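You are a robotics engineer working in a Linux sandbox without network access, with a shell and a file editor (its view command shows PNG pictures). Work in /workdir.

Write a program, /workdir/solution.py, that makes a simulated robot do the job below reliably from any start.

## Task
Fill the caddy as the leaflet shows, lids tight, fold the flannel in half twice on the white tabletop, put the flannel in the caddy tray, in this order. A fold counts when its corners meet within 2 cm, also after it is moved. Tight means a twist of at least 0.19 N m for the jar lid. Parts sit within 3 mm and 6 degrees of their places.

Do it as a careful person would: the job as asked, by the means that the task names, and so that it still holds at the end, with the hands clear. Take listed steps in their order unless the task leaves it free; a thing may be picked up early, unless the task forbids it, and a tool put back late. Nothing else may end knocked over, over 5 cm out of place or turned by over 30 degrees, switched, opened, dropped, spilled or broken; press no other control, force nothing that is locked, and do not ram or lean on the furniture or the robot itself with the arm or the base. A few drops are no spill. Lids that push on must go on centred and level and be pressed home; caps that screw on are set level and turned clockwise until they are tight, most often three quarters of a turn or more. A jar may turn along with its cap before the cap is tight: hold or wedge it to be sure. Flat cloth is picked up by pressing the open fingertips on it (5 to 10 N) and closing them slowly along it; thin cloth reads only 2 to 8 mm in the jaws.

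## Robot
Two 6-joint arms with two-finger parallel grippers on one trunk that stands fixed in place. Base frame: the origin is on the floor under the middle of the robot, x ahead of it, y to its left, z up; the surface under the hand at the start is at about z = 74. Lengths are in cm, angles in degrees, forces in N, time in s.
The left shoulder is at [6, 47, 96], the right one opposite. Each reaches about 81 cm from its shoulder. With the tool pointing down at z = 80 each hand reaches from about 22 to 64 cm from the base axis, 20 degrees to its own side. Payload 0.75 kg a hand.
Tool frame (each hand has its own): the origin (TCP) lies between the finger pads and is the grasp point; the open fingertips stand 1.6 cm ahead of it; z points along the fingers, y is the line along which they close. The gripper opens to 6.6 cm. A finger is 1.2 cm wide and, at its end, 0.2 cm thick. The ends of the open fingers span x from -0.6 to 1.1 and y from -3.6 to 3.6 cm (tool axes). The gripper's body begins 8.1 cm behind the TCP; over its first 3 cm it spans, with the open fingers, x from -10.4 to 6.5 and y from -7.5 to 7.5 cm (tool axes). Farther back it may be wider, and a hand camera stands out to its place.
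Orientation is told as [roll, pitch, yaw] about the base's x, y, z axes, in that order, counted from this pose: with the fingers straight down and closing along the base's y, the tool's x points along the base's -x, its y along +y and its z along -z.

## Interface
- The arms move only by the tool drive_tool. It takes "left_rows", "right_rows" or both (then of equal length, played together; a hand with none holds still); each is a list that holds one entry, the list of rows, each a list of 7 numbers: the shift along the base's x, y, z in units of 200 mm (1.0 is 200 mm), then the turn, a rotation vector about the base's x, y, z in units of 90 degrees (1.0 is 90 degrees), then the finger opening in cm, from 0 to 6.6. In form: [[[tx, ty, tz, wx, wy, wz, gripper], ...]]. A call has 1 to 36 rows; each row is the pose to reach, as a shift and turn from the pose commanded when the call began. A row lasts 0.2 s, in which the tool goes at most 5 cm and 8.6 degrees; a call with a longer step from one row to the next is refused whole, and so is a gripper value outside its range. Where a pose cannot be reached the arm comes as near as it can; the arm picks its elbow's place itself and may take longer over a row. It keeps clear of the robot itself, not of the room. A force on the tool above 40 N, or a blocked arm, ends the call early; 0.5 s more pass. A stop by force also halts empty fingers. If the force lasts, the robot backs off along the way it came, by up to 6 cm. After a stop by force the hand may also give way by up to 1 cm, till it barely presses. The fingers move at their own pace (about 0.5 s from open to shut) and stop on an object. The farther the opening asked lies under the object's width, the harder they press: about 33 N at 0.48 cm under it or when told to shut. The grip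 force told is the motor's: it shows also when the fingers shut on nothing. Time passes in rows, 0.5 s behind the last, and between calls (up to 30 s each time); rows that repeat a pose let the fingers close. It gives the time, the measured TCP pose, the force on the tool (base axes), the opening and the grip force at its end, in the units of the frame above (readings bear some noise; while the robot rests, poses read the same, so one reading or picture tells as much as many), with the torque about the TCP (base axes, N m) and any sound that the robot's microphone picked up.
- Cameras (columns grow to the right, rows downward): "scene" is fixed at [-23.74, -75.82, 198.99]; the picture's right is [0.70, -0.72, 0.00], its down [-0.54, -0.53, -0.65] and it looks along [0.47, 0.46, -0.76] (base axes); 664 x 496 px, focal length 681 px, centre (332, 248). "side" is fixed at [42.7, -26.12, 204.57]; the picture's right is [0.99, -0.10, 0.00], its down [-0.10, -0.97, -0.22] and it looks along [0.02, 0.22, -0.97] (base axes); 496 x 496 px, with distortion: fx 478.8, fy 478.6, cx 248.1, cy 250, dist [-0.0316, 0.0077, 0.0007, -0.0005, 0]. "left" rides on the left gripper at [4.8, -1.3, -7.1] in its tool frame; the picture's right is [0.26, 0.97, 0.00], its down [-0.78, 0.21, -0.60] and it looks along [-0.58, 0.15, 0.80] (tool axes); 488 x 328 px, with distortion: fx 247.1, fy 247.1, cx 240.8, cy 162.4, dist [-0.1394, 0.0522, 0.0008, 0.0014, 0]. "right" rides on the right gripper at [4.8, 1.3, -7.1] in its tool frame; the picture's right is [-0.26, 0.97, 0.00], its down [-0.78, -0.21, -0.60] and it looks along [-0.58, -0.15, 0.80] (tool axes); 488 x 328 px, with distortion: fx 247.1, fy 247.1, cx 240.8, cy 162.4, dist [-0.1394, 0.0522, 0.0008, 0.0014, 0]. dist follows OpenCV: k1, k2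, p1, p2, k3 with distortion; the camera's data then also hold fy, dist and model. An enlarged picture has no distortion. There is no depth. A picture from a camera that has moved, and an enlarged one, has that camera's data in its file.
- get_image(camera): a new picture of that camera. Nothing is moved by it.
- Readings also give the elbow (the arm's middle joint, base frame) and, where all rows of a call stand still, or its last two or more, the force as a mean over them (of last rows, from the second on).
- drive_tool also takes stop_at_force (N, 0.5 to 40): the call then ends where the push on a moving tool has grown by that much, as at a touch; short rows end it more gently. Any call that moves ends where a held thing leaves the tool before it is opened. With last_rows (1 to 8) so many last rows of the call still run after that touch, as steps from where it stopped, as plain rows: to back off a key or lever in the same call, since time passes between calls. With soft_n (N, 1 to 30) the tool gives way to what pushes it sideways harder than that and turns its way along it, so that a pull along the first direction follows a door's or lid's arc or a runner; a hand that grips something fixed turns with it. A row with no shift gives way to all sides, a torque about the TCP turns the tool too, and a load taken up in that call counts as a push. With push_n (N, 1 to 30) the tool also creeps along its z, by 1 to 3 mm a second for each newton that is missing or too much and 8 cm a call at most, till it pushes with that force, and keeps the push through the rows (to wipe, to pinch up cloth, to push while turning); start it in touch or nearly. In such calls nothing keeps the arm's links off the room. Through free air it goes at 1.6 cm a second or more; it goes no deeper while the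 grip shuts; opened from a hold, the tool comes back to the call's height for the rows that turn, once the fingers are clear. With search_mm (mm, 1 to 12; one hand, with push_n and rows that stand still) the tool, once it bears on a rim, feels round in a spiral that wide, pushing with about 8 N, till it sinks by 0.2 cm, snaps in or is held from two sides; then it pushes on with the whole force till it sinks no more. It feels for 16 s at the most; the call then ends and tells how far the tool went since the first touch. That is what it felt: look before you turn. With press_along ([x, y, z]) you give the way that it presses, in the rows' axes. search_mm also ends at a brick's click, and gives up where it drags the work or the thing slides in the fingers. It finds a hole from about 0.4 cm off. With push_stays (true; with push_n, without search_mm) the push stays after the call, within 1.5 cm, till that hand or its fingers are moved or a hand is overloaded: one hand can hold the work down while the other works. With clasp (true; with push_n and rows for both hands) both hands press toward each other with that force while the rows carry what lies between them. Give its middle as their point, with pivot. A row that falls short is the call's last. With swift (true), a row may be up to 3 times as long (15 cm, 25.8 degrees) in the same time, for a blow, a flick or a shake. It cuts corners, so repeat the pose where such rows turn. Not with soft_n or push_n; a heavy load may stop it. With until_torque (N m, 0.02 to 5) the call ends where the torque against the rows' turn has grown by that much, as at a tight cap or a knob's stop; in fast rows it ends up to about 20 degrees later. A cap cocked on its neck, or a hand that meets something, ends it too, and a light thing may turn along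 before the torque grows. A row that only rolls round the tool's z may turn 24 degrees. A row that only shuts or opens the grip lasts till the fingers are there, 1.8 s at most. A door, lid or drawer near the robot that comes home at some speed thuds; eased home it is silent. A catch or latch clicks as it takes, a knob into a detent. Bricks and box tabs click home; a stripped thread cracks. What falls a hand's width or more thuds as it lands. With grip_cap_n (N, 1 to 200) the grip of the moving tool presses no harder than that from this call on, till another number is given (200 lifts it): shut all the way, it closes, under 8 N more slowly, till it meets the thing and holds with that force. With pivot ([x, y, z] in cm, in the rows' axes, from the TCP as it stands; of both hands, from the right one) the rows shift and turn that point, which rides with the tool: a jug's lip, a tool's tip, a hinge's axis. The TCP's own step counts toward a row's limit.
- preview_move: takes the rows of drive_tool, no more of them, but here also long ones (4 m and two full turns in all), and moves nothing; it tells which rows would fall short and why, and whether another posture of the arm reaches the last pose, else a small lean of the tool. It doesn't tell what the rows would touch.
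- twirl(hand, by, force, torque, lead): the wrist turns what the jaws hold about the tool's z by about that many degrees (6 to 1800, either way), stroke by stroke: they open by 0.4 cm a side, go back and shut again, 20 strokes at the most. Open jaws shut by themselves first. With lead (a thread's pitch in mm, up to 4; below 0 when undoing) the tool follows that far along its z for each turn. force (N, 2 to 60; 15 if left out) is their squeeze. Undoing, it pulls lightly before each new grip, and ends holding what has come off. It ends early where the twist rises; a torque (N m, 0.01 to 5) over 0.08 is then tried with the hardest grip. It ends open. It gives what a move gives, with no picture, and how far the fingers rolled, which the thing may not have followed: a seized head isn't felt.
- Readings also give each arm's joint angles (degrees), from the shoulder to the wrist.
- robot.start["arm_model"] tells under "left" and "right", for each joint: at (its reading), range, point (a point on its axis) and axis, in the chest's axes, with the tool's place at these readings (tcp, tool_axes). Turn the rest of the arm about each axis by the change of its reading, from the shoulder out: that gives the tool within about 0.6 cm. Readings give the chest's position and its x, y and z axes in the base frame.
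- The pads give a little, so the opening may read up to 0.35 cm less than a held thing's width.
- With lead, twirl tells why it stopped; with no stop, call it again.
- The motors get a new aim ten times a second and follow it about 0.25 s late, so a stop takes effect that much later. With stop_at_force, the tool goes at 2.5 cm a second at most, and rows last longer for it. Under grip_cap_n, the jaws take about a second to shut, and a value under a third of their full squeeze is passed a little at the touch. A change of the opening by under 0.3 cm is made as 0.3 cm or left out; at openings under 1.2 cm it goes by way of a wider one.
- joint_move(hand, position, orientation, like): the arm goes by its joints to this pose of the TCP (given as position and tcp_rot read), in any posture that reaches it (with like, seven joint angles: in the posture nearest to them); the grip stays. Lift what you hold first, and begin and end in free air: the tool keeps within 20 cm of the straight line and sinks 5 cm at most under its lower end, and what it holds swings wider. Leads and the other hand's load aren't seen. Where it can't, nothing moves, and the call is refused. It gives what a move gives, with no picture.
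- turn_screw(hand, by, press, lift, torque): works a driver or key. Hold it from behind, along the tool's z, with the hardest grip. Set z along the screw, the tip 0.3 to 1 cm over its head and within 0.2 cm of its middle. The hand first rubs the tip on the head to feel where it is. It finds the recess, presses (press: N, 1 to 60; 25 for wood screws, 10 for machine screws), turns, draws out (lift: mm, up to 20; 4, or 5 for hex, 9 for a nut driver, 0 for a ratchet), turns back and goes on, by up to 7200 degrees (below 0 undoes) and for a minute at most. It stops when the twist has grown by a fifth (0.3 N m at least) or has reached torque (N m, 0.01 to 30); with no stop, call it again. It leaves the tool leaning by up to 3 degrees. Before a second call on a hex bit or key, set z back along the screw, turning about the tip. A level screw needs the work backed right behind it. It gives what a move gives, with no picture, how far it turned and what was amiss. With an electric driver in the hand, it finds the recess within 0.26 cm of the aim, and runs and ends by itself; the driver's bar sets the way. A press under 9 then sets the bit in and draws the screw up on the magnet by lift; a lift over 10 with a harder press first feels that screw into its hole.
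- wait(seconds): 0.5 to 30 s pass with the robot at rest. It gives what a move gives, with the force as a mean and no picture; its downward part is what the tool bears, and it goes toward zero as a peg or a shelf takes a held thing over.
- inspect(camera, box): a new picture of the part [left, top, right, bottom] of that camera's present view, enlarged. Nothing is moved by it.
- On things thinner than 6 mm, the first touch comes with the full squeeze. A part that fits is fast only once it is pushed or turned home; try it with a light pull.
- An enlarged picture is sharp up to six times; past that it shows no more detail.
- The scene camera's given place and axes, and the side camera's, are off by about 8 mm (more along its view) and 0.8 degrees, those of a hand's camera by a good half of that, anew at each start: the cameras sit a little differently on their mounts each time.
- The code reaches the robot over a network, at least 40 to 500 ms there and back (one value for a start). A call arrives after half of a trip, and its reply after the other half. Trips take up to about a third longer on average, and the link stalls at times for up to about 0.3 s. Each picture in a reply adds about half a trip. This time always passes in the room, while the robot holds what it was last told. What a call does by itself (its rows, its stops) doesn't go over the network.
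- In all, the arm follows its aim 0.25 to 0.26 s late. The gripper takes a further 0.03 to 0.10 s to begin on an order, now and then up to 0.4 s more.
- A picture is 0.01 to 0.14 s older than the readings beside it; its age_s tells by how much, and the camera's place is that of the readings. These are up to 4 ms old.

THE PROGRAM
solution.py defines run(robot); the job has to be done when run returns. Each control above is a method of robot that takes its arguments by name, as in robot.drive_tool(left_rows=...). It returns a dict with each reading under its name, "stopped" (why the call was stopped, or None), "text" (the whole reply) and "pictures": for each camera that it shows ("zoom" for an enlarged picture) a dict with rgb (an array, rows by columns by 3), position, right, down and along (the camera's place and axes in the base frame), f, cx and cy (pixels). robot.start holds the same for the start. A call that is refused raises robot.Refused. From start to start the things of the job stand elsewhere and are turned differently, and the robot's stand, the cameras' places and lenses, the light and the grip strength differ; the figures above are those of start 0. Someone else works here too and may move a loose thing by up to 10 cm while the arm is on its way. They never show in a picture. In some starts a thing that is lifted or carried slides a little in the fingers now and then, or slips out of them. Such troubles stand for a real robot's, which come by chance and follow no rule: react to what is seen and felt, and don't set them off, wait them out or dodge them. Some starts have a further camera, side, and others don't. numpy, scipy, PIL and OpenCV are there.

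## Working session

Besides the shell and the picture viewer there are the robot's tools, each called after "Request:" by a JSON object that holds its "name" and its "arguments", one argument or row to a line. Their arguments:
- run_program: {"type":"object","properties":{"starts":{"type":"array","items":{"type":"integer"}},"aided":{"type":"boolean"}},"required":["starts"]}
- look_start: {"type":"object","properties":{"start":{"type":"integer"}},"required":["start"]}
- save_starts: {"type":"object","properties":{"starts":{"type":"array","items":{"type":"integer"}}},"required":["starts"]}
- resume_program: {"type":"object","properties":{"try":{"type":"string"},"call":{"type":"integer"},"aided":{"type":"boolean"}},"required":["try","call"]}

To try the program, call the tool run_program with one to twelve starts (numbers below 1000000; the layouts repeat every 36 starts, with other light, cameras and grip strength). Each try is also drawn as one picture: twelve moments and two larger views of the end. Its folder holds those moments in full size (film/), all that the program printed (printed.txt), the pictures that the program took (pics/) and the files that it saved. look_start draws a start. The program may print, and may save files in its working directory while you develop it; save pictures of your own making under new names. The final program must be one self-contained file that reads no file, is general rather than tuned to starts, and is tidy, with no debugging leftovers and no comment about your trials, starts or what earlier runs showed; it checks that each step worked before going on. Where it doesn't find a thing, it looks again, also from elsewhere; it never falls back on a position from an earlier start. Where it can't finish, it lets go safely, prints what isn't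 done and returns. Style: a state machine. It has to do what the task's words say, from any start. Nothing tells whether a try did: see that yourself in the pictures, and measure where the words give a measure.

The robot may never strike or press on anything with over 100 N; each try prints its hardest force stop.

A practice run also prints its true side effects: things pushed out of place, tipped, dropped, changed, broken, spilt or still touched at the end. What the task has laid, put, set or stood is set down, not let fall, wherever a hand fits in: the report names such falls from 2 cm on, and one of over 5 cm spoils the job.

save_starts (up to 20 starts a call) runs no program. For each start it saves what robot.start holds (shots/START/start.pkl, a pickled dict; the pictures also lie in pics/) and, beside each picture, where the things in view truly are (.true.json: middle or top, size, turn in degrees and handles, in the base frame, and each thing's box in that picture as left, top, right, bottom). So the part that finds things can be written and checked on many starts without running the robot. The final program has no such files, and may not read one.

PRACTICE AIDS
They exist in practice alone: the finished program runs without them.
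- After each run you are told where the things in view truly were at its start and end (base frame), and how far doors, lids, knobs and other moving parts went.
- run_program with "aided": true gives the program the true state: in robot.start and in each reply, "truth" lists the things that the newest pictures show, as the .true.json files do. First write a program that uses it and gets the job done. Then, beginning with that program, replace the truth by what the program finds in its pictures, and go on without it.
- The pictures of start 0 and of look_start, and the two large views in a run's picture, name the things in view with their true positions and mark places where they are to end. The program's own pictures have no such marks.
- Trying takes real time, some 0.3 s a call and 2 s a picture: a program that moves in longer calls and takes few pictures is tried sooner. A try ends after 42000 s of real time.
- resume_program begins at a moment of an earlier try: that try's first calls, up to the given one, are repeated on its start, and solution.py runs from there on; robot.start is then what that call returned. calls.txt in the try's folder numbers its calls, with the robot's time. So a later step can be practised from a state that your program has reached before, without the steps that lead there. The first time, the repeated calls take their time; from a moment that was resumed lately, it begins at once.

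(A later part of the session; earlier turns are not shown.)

```bash
cd /workdir && cat src/00_head.py src/10_geometry.py src/15_kinematics.py src/20_arm.py
```

```text
"""Fill the care caddy, fold the flannel twice and lay it in the caddy's tray."""

import math
from collections import namedtuple

import cv2
import numpy as np
from scipy.optimize import least_squares
from scipy.spatial.transform import Rotation

TABLE_Z = 74.0


class Trouble(Exception):
    """A step did not work."""
# ---------------------------------------------------------------- geometry

UP = np.array([0.0, 0.0, 1.0])
HAND_DOWN = np.diag([-1.0, 1.0, -1.0])


def frame(rotation=None, origin=(0.0, 0.0, 0.0)):
    pose = np.eye(4)
    pose[:3, 3] = origin
    if rotation is not None:
        pose[:3, :3] = rotation
    return pose


def turn(vector):
    """Rotation matrix of a rotation vector in radians."""
    return cv2.Rodrigues(np.asarray(vector, float))[0]


def turn_of(rotation):
    return Rotation.from_matrix(rotation).as_rotvec()


def rot_x(angle):
    c, s = math.cos(angle), math.sin(angle)
    return np.array([[1, 0, 0], [0, c, -s], [0, s, c]])


def rot_y(angle):
    c, s = math.cos(angle), math.sin(angle)
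    return np.array([[c, 0, s], [0, 1, 0], [-s, 0, c]])


def rot_z(angle):
    c, s = math.cos(angle), math.sin(angle)
    return np.array([[c, -s, 0], [s, c, 0], [0, 0, 1]])


def nudge(step):
    """Pose made of a shift (cm) and a rotation vector (degrees)."""
    return frame(turn(np.radians(step[3:6])), step[:3])


def shifted(pose, by):
    return frame(pose[:3, :3], pose[:3, 3] + by)


def inverse(pose):
    return frame(pose[:3, :3].T, -pose[:3, :3].T @ pose[:3, 3])


def carry(pose, points):
    return np.asarray(points, float) @ pose[:3, :3].T + pose[:3, 3]


def length(vector):
    return np.linalg.norm(vector, axis=-1)


def unit(vector):
    return vector / np.maximum(length(vector), 1e-9)[..., None]


def heading(vector):
    return math.atan2(vector[1], vector[0])


def toward(angle):
    return np.array([math.cos(angle), math.sin(angle), 0.0])


def at_height(point, z):
    return np.array([point[0], point[1], z], float)


def wrap(angle):
    return (angle + math.pi) % (2 * math.pi) - math.pi


def angle_between(a, b):
    return math.degrees(math.acos(np.clip(np.dot(unit(a), unit(b)), -1, 1)))


def swing(a, b):
    """Rotation vector of the shortest turn from direction a to direction b."""
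    return unit(np.cross(a, b)) * math.radians(angle_between(a, b))


def hand_rotation(yaw, lean=0.0, lean_heading=None):
    """Fingers down, turned by yaw, then tipped by lean toward lean_heading."""
    way = toward(yaw if lean_heading is None else lean_heading)
    return turn(np.cross(way, UP) * lean) @ rot_z(yaw) @ HAND_DOWN
class Kinematics:
    """A six-joint arm: waist, shoulder, elbow and a roll-pitch-roll wrist."""

    FLANGE = np.array([[0.0, 0.0, 1.0], [0.0, 1.0, 0.0], [-1.0, 0.0, 0.0]])

    def __init__(self, model, chest):
        points = np.array(model["point"])
        self.shoulder = points[1] + chest
        upper = points[3] - points[1]
        self.upper = length(upper)
        self.bend = math.atan2(length(upper[:2]), upper[2]) - math.radians(model["at"][1])
        self.fore = length(points[5] - points[3])
        self.hand = length(np.array(model["tcp"]) - points[5])
        limits = np.radians(np.delete(model["range"], 2, axis=0))
        self.low, self.high = limits[:, 0], limits[:, 1]

    def chain(self, q):
        """The tool's pose, the joints' axes and a point on each axis."""
        waist = rot_z(q[0])
        elbow = self.shoulder + waist @ rot_y(q[1] + self.bend)[:, 2] * self.upper
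        forearm = waist @ rot_y(q[1] + q[2] - math.pi / 2)
        wrist = elbow + forearm[:, 0] * self.fore
        hand = forearm @ rot_x(q[3]) @ rot_y(q[4])
        pose = frame(hand @ rot_x(q[5]) @ self.FLANGE, wrist + hand[:, 0] * self.hand)
        axes = np.array([UP, waist[:, 1], waist[:, 1], forearm[:, 0], hand[:, 1], hand[:, 0]])
        return pose, axes, np.array([self.shoulder, self.shoulder, elbow, wrist, wrist, wrist])

    def forward(self, q):
        return self.chain(q)[0]

    def backward(self, pose):
        """Elbow-up joint angles; a pose out of reach gives a stretched arm."""
        wrist = pose[:3, 3] - pose[:3, 2] * self.hand - self.shoulder
        span = min(length(wrist), self.upper + self.fore - 1e-6)
        rise = math.atan2(length(wrist[:2]), wrist[2])
        a, b = self.upper, self.fore
        at_shoulder = math.acos(np.clip((a * a + span * span - b * b) / (2 * a * span), -1, 1))
        at_elbow = math.acos(np.clip((span * span - a * a - b * b) / (2 * a * b), -1, 1))
        q = [heading(wrist), rise - at_shoulder - self.bend, at_elbow + self.bend]
        w = (rot_z(q[0]) @ rot_y(q[1] + q[2] - math.pi / 2)).T @ pose[:3, :3] @ self.FLANGE.T
        return np.array(q + [math.atan2(w[1, 0], -w[2, 0]), math.acos(np.clip(w[0, 0], -1, 1)),
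                             math.atan2(w[0, 1], w[0, 2])])

    def torques(self, q, force, point=None):
        """Joint torques (N m) from a force (N) at a point of the hand."""
        pose, axes, pivots = self.chain(q)
        point = pose[:3, 3] if point is None else point
        return (axes * np.cross((point - pivots) / 100, force)).sum(1)
class Arm:
    """One arm: where it truly is, and which commands take it to a pose.

    The joints read off by constant angles (zero) and the camera sits a little
    off its given place (mount); both are found by calibration. Each joint also
    rests beside its command, by its sag under gravity and by its friction.
    """

    OPEN = 6.6
    SAG = np.radians([0.0, 0.14, 0.11, 0.42, 0.40, 0.0])
    FRICTION = np.radians([0.14, 0.19, 0.10, 0.15, 0.18, 0.16])
    LOAD_FRICTION = np.radians([0.0, 0.08, 0.08, 0.0, 0.0, 0.0])

    def __init__(self, side, start):
        self.side = side
        self.kin = Kinematics(start["arm_model"][side], np.array(start["chest position"]))
        self.read(start)
        self.zero = np.zeros(6)
        self.given_mount = inverse(self.kin.forward(self.q)) @ given_pose(start["pictures"][side])
        self.mount = self.given_mount
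        self.lag = self.slack(self.q)[0]
        self.grip = self.OPEN

    def read(self, reply):
        side = self.side
        turned = Rotation.from_euler("xyz", reply[side + "_tcp_rot"], degrees=True).as_matrix()
        self.q = self.kin.backward(frame(turned @ HAND_DOWN, reply[side + "_position"]))
        self.width = reply[side + "_grip_width"]
        self.force = np.array(reply.get(side + "_mean force") or reply[side + "_contact_force"])

    @property
    def pose(self):
        return self.pose_at(self.q)

    @property
    def place(self):
        return self.pose[:3, 3]

    def pose_at(self, q):
        return self.kin.forward(q + self.zero)

    def joints_for(self, pose):
        return self.kin.backward(pose) - self.zero

    def reaches(self, pose, elbow=32.0):
        """Whether the pose is in reach, clear of joint limits and of a stretched elbow."""
        q = self.joints_for(pose)
        margin = np.radians([5, 3, 3, 95, 4, 6])
        return bool(np.all(q > self.kin.low + margin) and np.all(q < self.kin.high - margin)
                    and math.radians(elbow) < q[2] < math.radians(152) and q[4] > 0.25)

    def bearing(self, point):
        return heading(point - self.kin.shoulder)

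    def slack(self, q):
        """Middle and half width of the band in which a command moves no joint."""
        pose, axes, pivots = self.kin.chain(q)
        weights = ((7.8, (pivots[1] + pivots[2]) / 2, 2), (7.8, (pivots[2] + pivots[3]) / 2, 3),
                   (8.8, pivots[4] + 9.0 * pose[:3, 2] - 1.5 * pose[:3, 0], 6))
        load = np.zeros(6)
        for weight, point, joints in weights:
            load[:joints] += (axes * np.cross((point - pivots) / 100, -weight * UP)).sum(1)[:joints]
        return -self.SAG * load, self.FRICTION + self.LOAD_FRICTION * np.abs(load)

    def line(self, goal, pace, start=None, least=2):
        """Joint angles, one set a row, along a straight line with a soft start and end."""
        q0 = self.q if start is None else start
        q1, begin = self.joints_for(goal), self.pose_at(q0)
        shift = goal[:3, 3] - begin[:3, 3]
        tip = swing(begin[:3, 2], goal[:3, 2])
        turning = math.degrees(length(tip) + abs(q1[5] - q0[5]) / 2)
        count = max(least, math.ceil(1.3 * max(length(shift) / pace, turning / min(7.0, 3 * pace))))
        steps = np.minimum(np.minimum(np.arange(1, count + 1), np.arange(count, 0, -1)),
                           max(1.0, count / 4))
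        path = []
        for part in np.cumsum(steps) / steps.sum():
            pose = frame(turn(tip * part) @ begin[:3, :3], begin[:3, 3] + shift * part)
            path.append(np.append(self.joints_for(pose)[:5], q0[5] + (q1[5] - q0[5]) * part))
        return path

    def route(self, goals, pace):
        path = []
        for goal in goals:
            path += self.line(goal, pace, path[-1] if path else None)
        return path

    def commands(self, path):
        """Joint commands that make the joints follow the path despite sag and friction."""
        middle, half = self.slack(self.q)
        side = np.clip((self.lag - middle) / half, -1, 1)
        result, before = [], self.q
        for q in path:
            side = np.clip(side + (q - before) / math.radians(0.04), -1, 1)
            middle, half = self.slack(q)
            result.append(q + middle + half * side)
            before = q
        return result

    def relax(self, gain):
        """In free air the lag lies within the slack: draw the estimate toward it."""
        middle, half = self.slack(self.q)
        self.lag += gain * (np.clip(self.lag, middle - half, middle + half) - self.lag)


class Rig:
    """Both arms, and the calls that move them."""

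    def __init__(self, robot):
        self.robot = robot
        self.left = Arm("left", robot.start)
        self.right = Arm("right", robot.start)
        self.arms = (self.left, self.right)

    def other(self, arm):
        return self.right if arm is self.left else self.left

    def call(self, name, **arguments):
        aims = [arm.q + arm.lag for arm in self.arms]
        reply = getattr(self.robot, name)(**arguments)
        for arm, aim in zip(self.arms, aims):
            arm.read(reply)
            arm.lag = aim - arm.q
        return reply

    def play(self, commands, grips=None, **options):
        """Send joint commands ({arm: one a row}); returns why the arms stopped early, or None."""
        arms = list(commands)
        count = max(len(commands[arm]) for arm in arms)
        tracks = {}
        for arm in arms:
            grip = np.atleast_1d((grips or {}).get(arm, arm.grip))
            tracks[arm] = np.array([np.append(commands[arm][min(k, len(commands[arm]) - 1)],
                                              grip[min(k, len(grip) - 1)]) for k in range(count)])
        tracks = self.subdivide(tracks)
        while len(tracks[arms[0]]):
            rows = {arm: self.rows(arm, tracks[arm][:36]) for arm in arms}
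            count = min(len(some) for some in rows.values())
            reply = self.call("drive_tool", **{arm.side + "_rows": [rows[arm][:count]] for arm in arms},
                              **options)
            for arm in arms:
                arm.grip = float(tracks[arm][count - 1, 6])
                arm.lag = tracks[arm][count - 1, :6] - arm.q
                tracks[arm] = tracks[arm][count:]
            if reply["stopped"]:
                for arm in arms:
                    arm.lag = np.zeros(6)
                return reply["stopped"]
            if "out of reach" in reply["text"]:
                for arm in arms:
                    arm.lag = arm.slack(arm.q)[0]
                return "a hand is out of reach"
        return None

    @staticmethod
    def subdivide(tracks):
        """Put in rows wherever a step would be longer than the robot takes."""
        last = {arm: np.append(arm.q + arm.lag, tracks[arm][0, 6]) for arm in tracks}
        result = {arm: [] for arm in tracks}
        for rows in zip(*tracks.values()):
            need = 1
            for arm, row in zip(tracks, rows):
                step = inverse(arm.kin.forward(last[arm])) @ arm.kin.forward(row)
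                need = max(need, math.ceil(length(step[:3, 3]) / 4.6),
                           math.ceil(math.degrees(length(turn_of(step[:3, :3]))) / 8.0))
            for arm, row in zip(tracks, rows):
                result[arm] += list(np.linspace(last[arm], row, need + 1)[1:])
                last[arm] = row
        return {arm: np.array(rows) for arm, rows in result.items()}

    @staticmethod
    def rows(arm, track):
        """The track's first rows, as far as they stay within a half turn."""
        base, rows = arm.kin.forward(arm.q + arm.lag), []
        for row in track:
            pose = arm.kin.forward(row)
            turned = np.degrees(turn_of(pose[:3, :3] @ base[:3, :3].T))
            if length(turned) > 170:
                break
            rows.append([float(v) for v in (*(pose[:3, 3] - base[:3, 3]) / 20, *turned / 90,
                                            np.clip(row[6], 0, Arm.OPEN))])
        return rows

    def follow(self, paths, grips=None, touching=False, **options):
        """Run joint paths ({arm: path}); a stop is a trouble."""
        stop = self.play({arm: arm.commands(path) for arm, path in paths.items()}, grips, **options)
        if stop:
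            raise Trouble(stop)
        if not touching:
            for arm in paths:
                arm.relax(0.6)

    def move(self, arm, *goals, pace=3.5, grip=None, touching=False):
        self.follow({arm: arm.route(goals, pace)}, None if grip is None else {arm: grip}, touching)

    def settle(self, arm, goal, tip=0.0, within=0.05, tries=6):
        """Correct the hand until the point that far ahead of the TCP is on its goal."""
        for attempt in range(tries + 1):
            miss = carry(goal, tip * UP) - carry(arm.pose, tip * UP)
            if (length(miss[:2]) < within and abs(miss[2]) < 3 * within) or attempt == tries:
                return length(miss[:2])
            self.follow({arm: arm.line(goal, 1.0, least=3)})

    def set_grip(self, arm, width, rows=2, **options):
        widths = np.linspace(arm.grip, width, rows + 1)[1:] if rows > 2 else width
        return self.play({arm: [arm.q + arm.lag] * rows}, {arm: widths}, **options)
```

```bash
cd /workdir && cat src/30_view.py src/35_caddy.py src/40_eyes.py
```

```text
# ---------------------------------------------------------------- pictures

# Ranges of log(red/green), log(blue/green) and brightness, with the tabletop as white.
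ANY = (-9.0, 9.0)
MATERIALS = {
    "walnut": ((0.14, 0.65), (-0.60, -0.04), (0.08, 0.58)),
    "light": ((-0.15, 0.17), (-0.35, 0.15), (0.26, 9.0)),
    "white": ((-0.12, 0.12), (-0.12, 0.14), (0.50, 9.0)),
    "grey": ((-0.14, 0.14), (-0.16, 0.16), (0.18, 0.95)),
    "black": ((-0.30, 0.25), (-0.30, 0.35), (-9.0, 0.27)),
    "teal": ((-9.0, -0.40), (-0.22, 0.30), ANY),
    "blue": ((-9.0, -0.18), (0.38, 9.0), ANY),
    "red": ((0.70, 9.0), (-0.45, 0.35), ANY),
    "yellow": ((-0.05, 0.55), (-9.0, -0.80), (0.25, 9.0)),
    "beech": ((0.10, 0.40), (-0.78, -0.24), (0.42, 9.0)),
    "purple": ((0.14, 0.80), (0.22, 1.10), ANY),
}


def given_pose(picture):
    u, _, v = np.linalg.svd(np.stack([picture["right"], picture["down"], picture["along"]], 1))
    return frame(u @ v, picture["position"])


def sample(image, uv):
    """Bilinear lookup at pixel coordinates of any shape; zero outside the picture."""
    flat = np.asarray(uv, np.float32).reshape(-1, 2)
    grid = np.resize(flat, (len(flat) // 1024 + 1, 1024, 2)) if len(flat) else np.zeros((1, 1, 2), np.float32)
    values = cv2.remap(image, grid[..., 0], grid[..., 1], cv2.INTER_LINEAR)
    return values.reshape(-1, *image.shape[2:])[:len(flat)].reshape(uv.shape[:-1] + image.shape[2:])


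def white_of(rgb):
    """The colour of the tabletop: the common colour among the bright, unclipped pixels."""
    pixels = cv2.GaussianBlur(rgb.astype(np.float32), (0, 0), 1.5)[::3, ::3].reshape(-1, 3)
    pixels = pixels[(pixels.max(1) < 245) & (pixels.min(1) > 10)]
    pixels = pixels[pixels.min(1) >= np.percentile(pixels.min(1), 88)]
    blueness = pixels[:, 2] / pixels[:, 0]
    return np.median((pixels / pixels[:, 1:2])[blueness >= np.percentile(blueness, 40)], axis=0)


class View:
    """A white-balanced picture with its camera's lens and pose."""

    def __init__(self, picture, pose, white):
        self.pose = pose
        self.focal = np.array([picture["f"], picture.get("fy", picture["f"])])
        self.centre = np.array([picture["cx"], picture["cy"]]) - 0.5
        self.dist = np.array(picture.get("dist", np.zeros(5)), float)
        image = cv2.GaussianBlur(picture["rgb"].astype(np.float32), (0, 0), 0.7) / white.astype(np.float32)
        self.image = image / max(float(np.percentile(image[..., 1], 92)), 100.0)
        self.size = np.array(image.shape[1::-1])
        logs = np.log(cv2.GaussianBlur(self.image, (0, 0), 0.7) + 0.03)
        self.features = (logs[..., 0] - logs[..., 1], logs[..., 2] - logs[..., 1], self.image[..., 1])
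        self.clear = np.ones(image.shape[:2], np.float32)
        self.maps = {}

    @property
    def eye(self):
        return self.pose[:3, 3]

    def material(self, name):
        """For each pixel, how well (0 to 1) its colour fits the material."""
        if name not in self.maps:
            fit = np.ones_like(self.clear)
            for feature, (low, high) in zip(self.features, MATERIALS[name]):
                fit *= np.clip(np.minimum(feature - low, high - feature) / 0.08 + 0.5, 0, 1)
            self.maps[name] = fit
        return self.maps[name]

    def image_of(self, local):
        """Pixel coordinates of points given in the camera's own frame."""
        flat = local[..., :2] / np.maximum(local[..., 2:], 0.3)
        if self.dist.any():
            k1, k2, p1, p2, _ = self.dist
            x, y = flat[..., 0], flat[..., 1]
            r2 = x * x + y * y
            radial = 1 + r2 * (k1 + r2 * k2)
            flat = np.stack([x * radial + 2 * p1 * x * y + p2 * (r2 + 2 * x * x),
                             y * radial + p1 * (r2 + 2 * y * y) + 2 * p2 * x * y], -1)
        return flat * self.focal + self.centre

    def project(self, points):
        return self.image_of(carry(inverse(self.pose), points))

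    def rays(self, uv):
        """Unit directions, in the base frame, through pixels."""
        flat = ((np.asarray(uv, float) - self.centre) / self.focal).reshape(-1, 1, 2)
        if self.dist.any() and len(flat):
            flat = cv2.undistortPoints(flat, np.eye(3), self.dist)
        flat = flat.reshape(*np.shape(uv)[:-1], 2)
        return unit(np.concatenate([flat, np.ones_like(flat[..., :1])], -1) @ self.pose[:3, :3].T)

    def on_level(self, uv, z):
        rays = self.rays(uv)
        return self.eye + rays * ((z - self.eye[2]) / np.minimum(rays[..., 2:], -1e-3))

    def hide(self, points, margin=2):
        """Rule out the pixels covered by the convex hull of the points."""
        local = carry(inverse(self.pose), points)
        local = local[local[:, 2] > 0.5]
        if len(local) > 2:
            pairs = local[:, None, None] + np.linspace(0, 1, 6)[:, None] * (local[None, :, None] - local[:, None, None])
            uv = np.clip(self.image_of(pairs.reshape(-1, 3)), -3000, 3000)
            hull = cv2.convexHull(np.round(uv).astype(np.int32))
            cv2.fillConvexPoly(self.clear, hull, 0)
            cv2.polylines(self.clear, [hull], True, 0, 2 * margin)


# Points on a model's edges, the way each edge runs and faces, and the materials on its two sides.
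Edges = namedtuple("Edges", "points along outward inner outer")
Matches = namedtuple("Matches", "view points targets normals expected")


def edge_pixels(view, pose, edges):
    """Where the edges lie in the picture, and their normals there."""
    uv, ahead, aside = (view.project(carry(pose, edges.points + step))
                        for step in (0, 0.02 * edges.along, 0.02 * edges.outward))
    normals = unit(ahead - uv)[:, ::-1] * [1, -1]
    return uv, normals * np.sign(((aside - uv) * normals).sum(1, keepdims=True))


def side_fit(view, names, others, uv):
    """How well the pixels fit each edge's material; for a background, how badly the other side's."""
    fit = np.ones(uv.shape[:-1], np.float32)
    for name, other in set(zip(names, others)):
        rows = (names == name) & (others == other)
        if name:
            fit[rows] = sample(view.material(name), uv[rows])
        elif other not in ("white", "grey"):
            fit[rows] = 1 - sample(view.material(other), uv[rows])
    return fit * sample(view.clear, uv)


def match_edges(view, pose, edges, reach):
    """Search across each edge, up to reach pixels, for the change between its two materials."""
    uv, normals = edge_pixels(view, pose, edges)
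    offsets = np.arange(-reach - 3, reach + 3.1, 0.5)
    line = uv[:, None] + offsets[:, None] * normals[:, None]
    colours = sample(view.image, line)
    change = length(colours[:, 8:-4] - colours[:, 4:-8])
    fit = (side_fit(view, edges.inner, edges.outer, line[:, :-12])
           * side_fit(view, edges.outer, edges.inner, line[:, 12:]))
    offsets = offsets[6:-6]
    peaks = np.zeros(change.shape, bool)
    peaks[:, 1:-1] = (change[:, 1:-1] >= change[:, :-2]) & (change[:, 1:-1] > change[:, 2:])
    strength = change * fit * peaks
    score = (np.minimum(strength, 0.15) + 0.1 * strength) * np.exp(-0.5 * (offsets / reach) ** 2)
    rows, best = np.arange(len(uv)), np.clip(score.argmax(1), 1, len(offsets) - 2)
    a, b, c = (change[rows, best + k] for k in (-1, 0, 1))
    found = offsets[best] + 0.5 * np.clip(0.5 * (a - c) / np.minimum(a - 2 * b + c, -1e-6), -1, 1)
    visible = sample(view.clear, line[:, len(line[0]) // 2 + np.array([-6, 6])]).min(1) > 0.9
    good = (strength[rows, best] > 0.035) & visible
    return Matches(view, edges.points[good], (uv + found[:, None] * normals)[good], normals[good],
                   int(visible.sum()))


def misses(matches, pose):
    """Distances, in pixels, from the model's edges to those found."""
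    return ((matches.view.project(carry(pose, matches.points)) - matches.targets) * matches.normals).sum(1)


def best_shift(view, pose, edges, reach):
    """The shift in pixels, up to reach, at which the edges fit the picture best."""
    uv, normals = edge_pixels(view, pose, edges)
    steps = np.linspace(-reach, reach, 31)
    shifts = np.stack(np.meshgrid(steps, steps), -1).reshape(-1, 2)
    gap = max(3.0, reach / 10)
    inner = side_fit(view, edges.inner, edges.outer, (uv - gap * normals)[:, None] + shifts)
    outer = side_fit(view, edges.outer, edges.inner, (uv + gap * normals)[:, None] + shifts)
    return shifts[(inner * outer).sum(0).argmax()]


Fit = namedtuple("Fit", "pose values spread information support count")


def fit_model(views, edges_of, pose_of, spread, reaches=(8, 5, 3, 2), values=None):
    """Fit a model's edges to pictures.

    pose_of(values) is the model's pose; each value is zero give or take its
    spread. support is the share of the edges in sight that were found in place.
    """
    spread = np.asarray(spread, float)
    values = np.zeros(len(spread)) if values is None else np.array(values, float)
    for reach in reaches:
        pose = pose_of(values)
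        found = [match_edges(view, pose, edges_of(view, pose), reach) for view in views]
        width = max(0.6, reach / 4)
        for _ in range(4):
            miss, *moved = (np.concatenate([misses(m, pose_of(values + step)) for m in found])
                            for step in np.vstack([0 * spread, 1e-3 * np.eye(len(spread))]))
            slopes = (np.array(moved) - miss).T / 1e-3
            weights = 1 / (1 + (miss / width) ** 2) / (1.0 + width) ** 2
            information = slopes.T @ (slopes * weights[:, None])
            total = information + np.diag(spread ** -2.0)
            values = values - np.linalg.solve(total, slopes.T @ (weights * miss) + values / spread ** 2)
    count = int((np.abs(miss) < 1.2).sum())
    return Fit(pose_of(values), values, np.sqrt(np.diag(np.linalg.inv(total))), information,
               count / max(1, sum(m.expected for m in found)), count)
# ---------------------------------------------------------------- the caddy

# In the caddy's own frame: origin under its middle, y from the holes toward the tray.
CADDY_HALF = np.array([10.2, 14.8])
CADDY_TOP = 2.96
CADDY_FLOOR = 0.95
TRAY_MIDDLE = np.array([0.0, 4.6])
TRAY_HALF = 9.39
HOLES = {"jar": (-6.4, -10.0, 2.65), "bottle": (0.8, -12.0, 1.65),
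         "loupe": (7.4, -12.0, 1.54), "brush": (4.0, -7.0, 0.84)}


def circle(count):
    angles = np.linspace(0, 2 * math.pi, count, endpoint=False)
    return np.stack([np.cos(angles), np.sin(angles)], 1)


def rectangle(half, count):
    """Points along a rectangle's sides, with their outward normals."""
    normals = np.repeat(circle(4).round(), count, axis=0)
    slide = np.tile(np.linspace(-0.93, 0.93, count), 4)[:, None]
    return (normals + slide * normals[:, ::-1]) * half, normals


def with_height(flat, z):
    return np.concatenate([flat, np.broadcast_to(np.asarray(z, float)[..., None], flat.shape[:-1] + (1,))], -1)


def caddy_edges(view, pose):
    """The edges between wood and tabletop or felt that this camera can see."""
    eye = carry(inverse(pose), view.eye)
    rim, normals = rectangle(CADDY_HALF, 28)
    turned_away = ((eye[:2] - rim) * normals).sum(1) < 0
    pieces = [(with_height(rim, CADDY_TOP)[turned_away], normals[turned_away])]
    rim, normals = rectangle(TRAY_HALF, 28)
    hollows = [(TRAY_MIDDLE, rim, -normals, lambda d: np.abs(d).max(1) < TRAY_HALF - 0.15)]
    for x, y, radius in HOLES.values():
        ring = circle(round(18 * radius))
        hollows.append((np.array([x, y]), ring * radius, -ring, lambda d, r=radius: length(d) < r - 0.15))
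    for middle, rim, normals, inside in hollows:
        for z, other in ((CADDY_TOP, CADDY_FLOOR), (CADDY_FLOOR, CADDY_TOP)):
            through = eye[:2] + (middle + rim - eye[:2]) * (other - eye[2]) / (z - eye[2])
            seen = inside(through - middle)
            pieces.append((with_height(middle + rim, z)[seen], normals[seen]))
    points, normals = (np.vstack(column) for column in zip(*pieces))
    outward = with_height(normals, 0.0)
    return Edges(points, np.cross(UP, outward), outward,
                 np.full(len(points), "walnut"), np.full(len(points), "light"))


def table_pose(x, y, yaw):
    """Pose of a thing that stands on the table; yaw in degrees."""
    return frame(rot_z(math.radians(yaw)), (x, y, TABLE_Z))


def table_values(pose):
    return np.array([pose[0, 3], pose[1, 3], math.degrees(heading(pose[:3, 0]))])


def table_grid(step, low=(12.0, -60.0), high=(80.0, 70.0)):
    """Points on the tabletop's plane; rows go with y and columns with x."""
    xs, ys = (np.arange(a, b, step) for a, b in zip(low, high))
    return with_height(np.stack(np.meshgrid(xs, ys), -1), TABLE_Z)


def search_caddy(view):
    """The likeliest pose of the caddy in a picture of the table, and a score up to 1."""
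    step = 0.6
    grid = table_grid(step)
    uv = view.project(grid + 2.5 * UP)
    wood, light = (sample(view.material(name) * view.clear, uv) for name in ("walnut", "light"))
    cells = np.arange(-35, 36) * step
    around = np.stack(np.meshgrid(cells, cells), -1)
    found = []
    for yaw in range(0, 360, 4):
        local = around @ rot_z(math.radians(yaw))[:2, :2]
        outside = (np.abs(local) - CADDY_HALF).max(-1)
        off_tray = np.abs(local - TRAY_MIDDLE).max(-1) - TRAY_HALF
        solid = (outside < 0) & (off_tray > -0.2)
        for x, y, radius in HOLES.values():
            solid &= length(local - (x, y)) > radius
        on_deck = local[..., 1] < TRAY_MIDDLE[1] - TRAY_HALF
        score = 1.0
        for colour, zone in ((wood, solid & on_deck), (wood, solid & ~on_deck), (light, off_tray < -1.2),
                             (light, (outside > 1.0) & (outside < 3.0))):
            score = score * cv2.filter2D(colour, -1, (zone / zone.sum()).astype(np.float32),
                                         borderType=cv2.BORDER_CONSTANT).clip(0.02, 1)
        row, column = np.unravel_index(score.argmax(), score.shape)
        found.append((float(score[row, column]), table_pose(*grid[row, column, :2], yaw)))
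    return max(found, key=lambda entry: entry[0])


def sight_caddy(view, pose, doubt):
    """The caddy's full pose as this picture shows it, given a guess off by up to doubt degrees."""
    reaches = (3, 2)
    if doubt > 0.5:
        shift = best_shift(view, pose, caddy_edges(view, pose), view.focal[0] * math.radians(doubt))
        aimed = np.degrees(shift / view.focal)
        pose = view.pose @ nudge([0, 0, 0, -aimed[1], aimed[0], 0]) @ inverse(view.pose) @ pose
        reaches = (14, 10, 7, 4, 3, 2, 2)
    return fit_model([view], caddy_edges, lambda v: pose @ nudge(v), [2, 2, 2, 4, 4, 6], reaches)
# ---------------------------------------------------------------- cameras and calibration

def finger_points(width):
    """Corners of the two fingers, in the tool frame."""
    sections = ((1.6, 0.62, 0.25), (-5.0, 2.3, 2.9))
    return [np.array([(x, side * (width / 2 + y), z) for z, half, thick in sections
                      for x in (-half, half) for y in (0, thick)]) for side in (-1, 1)]


Sighting = namedtuple("Sighting", "camera q relative weight stand")


class Eyes:
    """Takes pictures, and keeps arms, cameras and caddy in one common frame."""

    ARM_SPREAD = np.array([1.2, 0.5, 0.5, 2.5, 2.5, 2.5, 0.35, 0.35, 0.4, 0.35, 0.35, 0.35])

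    def __init__(self, rig):
        self.rig = rig
        pictures = rig.robot.start["pictures"]
        self.arms = {arm.side: arm for arm in rig.arms}
        self.lenses = {name: View(picture, given_pose(picture), np.ones(3)) for name, picture in pictures.items()}
        self.white = {name: white_of(picture["rgb"]) for name, picture in pictures.items()}
        self.fixed = {name: given_pose(pictures[name]) for name in pictures if name not in self.arms}
        self.errors = np.zeros(24)
        self.sightings = []
        self.stands = []

    @property
    def caddy(self):
        return table_pose(*self.stands[-1])

    def camera_pose(self, camera):
        arm = self.arms.get(camera)
        return arm.pose @ arm.mount if arm else self.fixed[camera]

    def look(self, camera, at=None, radius=0.0):
        """A new picture; given a point and a radius, enlarged to show that ball."""
        box = None if at is None else self.box(camera, at, radius)
        if box:
            picture = self.rig.robot.inspect(camera=camera, box=box)["pictures"]["zoom"]
        else:
            picture = self.rig.robot.get_image(camera=camera)["pictures"][camera]
        arm = self.arms.get(camera)
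        if arm:
            arm.q = arm.kin.backward(given_pose(picture) @ inverse(arm.given_mount))
        view = View(picture, self.camera_pose(camera), self.white[camera])
        if arm:
            for finger in finger_points(arm.width):
                view.hide(carry(arm.pose, finger))
        return view

    def box(self, camera, at, radius):
        lens = self.lenses[camera]
        local = carry(inverse(self.camera_pose(camera)), at)
        half = max(lens.focal[0] * radius / max(local[2], 1.0), lens.size[1] / 12)
        if half > 0.45 * lens.size[1]:
            return None
        middle = np.clip(lens.image_of(local), half, lens.size - half)
        return [int(v) for v in (*(middle - half), *(middle + half))]

    def note(self, arm, view, fit):
        """Keep what a hand's picture of the caddy tells about the arm."""
        noise = np.linalg.inv(fit.information + 1e-2 * np.eye(6)) + np.diag([0.02] * 3 + [0.04] * 3) ** 2
        self.sightings.append(Sighting(arm.side, arm.q.copy(), inverse(view.pose) @ fit.pose,
                                       np.linalg.cholesky(np.linalg.inv(noise)).T, len(self.stands) - 1))

    def residuals(self, values, sightings):
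        result = []
        for seen in sightings:
            arm = self.arms[seen.camera]
            errors = values[:12] if arm is self.rig.left else values[12:24]
            camera = arm.kin.forward(seen.q + np.radians(errors[:6])) @ arm.given_mount @ nudge(errors[6:])
            off = inverse(camera @ seen.relative) @ table_pose(*values[24 + 3 * seen.stand:][:3])
            result.append(seen.weight @ np.append(off[:3, 3], np.degrees(cv2.Rodrigues(off[:3, :3])[0])))
        return np.array(result)

    def adjust(self):
        """Fit joint zeros, camera mounts and the caddy's stands to all sightings."""
        first = np.concatenate([self.errors, *self.stands])
        middle = np.where(np.arange(len(first)) < 24, 0.0, first)
        spread = np.concatenate([self.ARM_SPREAD, self.ARM_SPREAD, [3.0, 3.0, 6.0] * len(self.stands)])

        def cost(values):
            off = self.residuals(values, self.sightings)
            off = off / (1 + (length(off)[:, None] / 4) ** 2) ** 0.25
            return np.append(off, (values - middle) / spread)

        values = least_squares(cost, first, x_scale=spread, max_nfev=12).x
        self.errors, self.stands = values[:24], list(values[24:].reshape(-1, 3))
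        for arm, errors in zip(self.rig.arms, self.errors.reshape(2, 12)):
            arm.zero, arm.mount = np.radians(errors[:6]), arm.given_mount @ nudge(errors[6:])
        return length(self.residuals(values, self.sightings))


def aim_camera(arm, rotation, target, distance):
    """The hand's pose at which its camera sees the target ahead of the fingertips."""
    sight = rotation @ arm.mount[:3, :3] @ unit(np.array([0.0, -0.25, 1.0]))
    return frame(rotation, target - distance * sight - rotation @ arm.mount[:3, 3])


def calibration_poses(arm, caddy, count):
    """Poses that show the caddy to the hand's camera and differ as much as can be."""
    target, poses = carry(caddy, [0.0, -3.0, 2.0]), []
    outward = arm.bearing(target)
    near = arm.side == "right"
    for yaw in np.radians(np.arange(-100, 101, 20)) + outward:
        for lean in np.radians([0, 15, 30] if near else [0, 15, 30, 45]):
            for way in np.radians([-120, -60, 0, 60, 120] if lean else [0]) + outward:
                for distance in (22, 28, 36) if near else (30, 40, 50, 60):
                    pose = aim_camera(arm, hand_rotation(yaw, lean, way), target, distance)
                    x, y, z = pose[:3, 3] - TABLE_Z * UP
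                    q = arm.joints_for(pose)
                    if (arm.reaches(pose, 40) and 15 < z < 32 and 20 < x < 44 + 0.3 * z and abs(q[3]) < 0.8
                            and abs(q[5]) < 2.2 and pose[2, 0] > -0.2):
                        poses.append((q * [0.5, 1, 1, 2, 2, 1], pose))
    joints = np.array([q for q, _ in poses])
    chosen = [int(length(joints - joints.mean(0)).argmin())]
    while len(chosen) < count:
        chosen.append(int(length(joints[:, None] - joints[chosen]).min(1).argmax()))
    return [poses[k][1] for k in chosen[:1] + sorted(chosen[1:], key=lambda k: joints[k, 5])]
```

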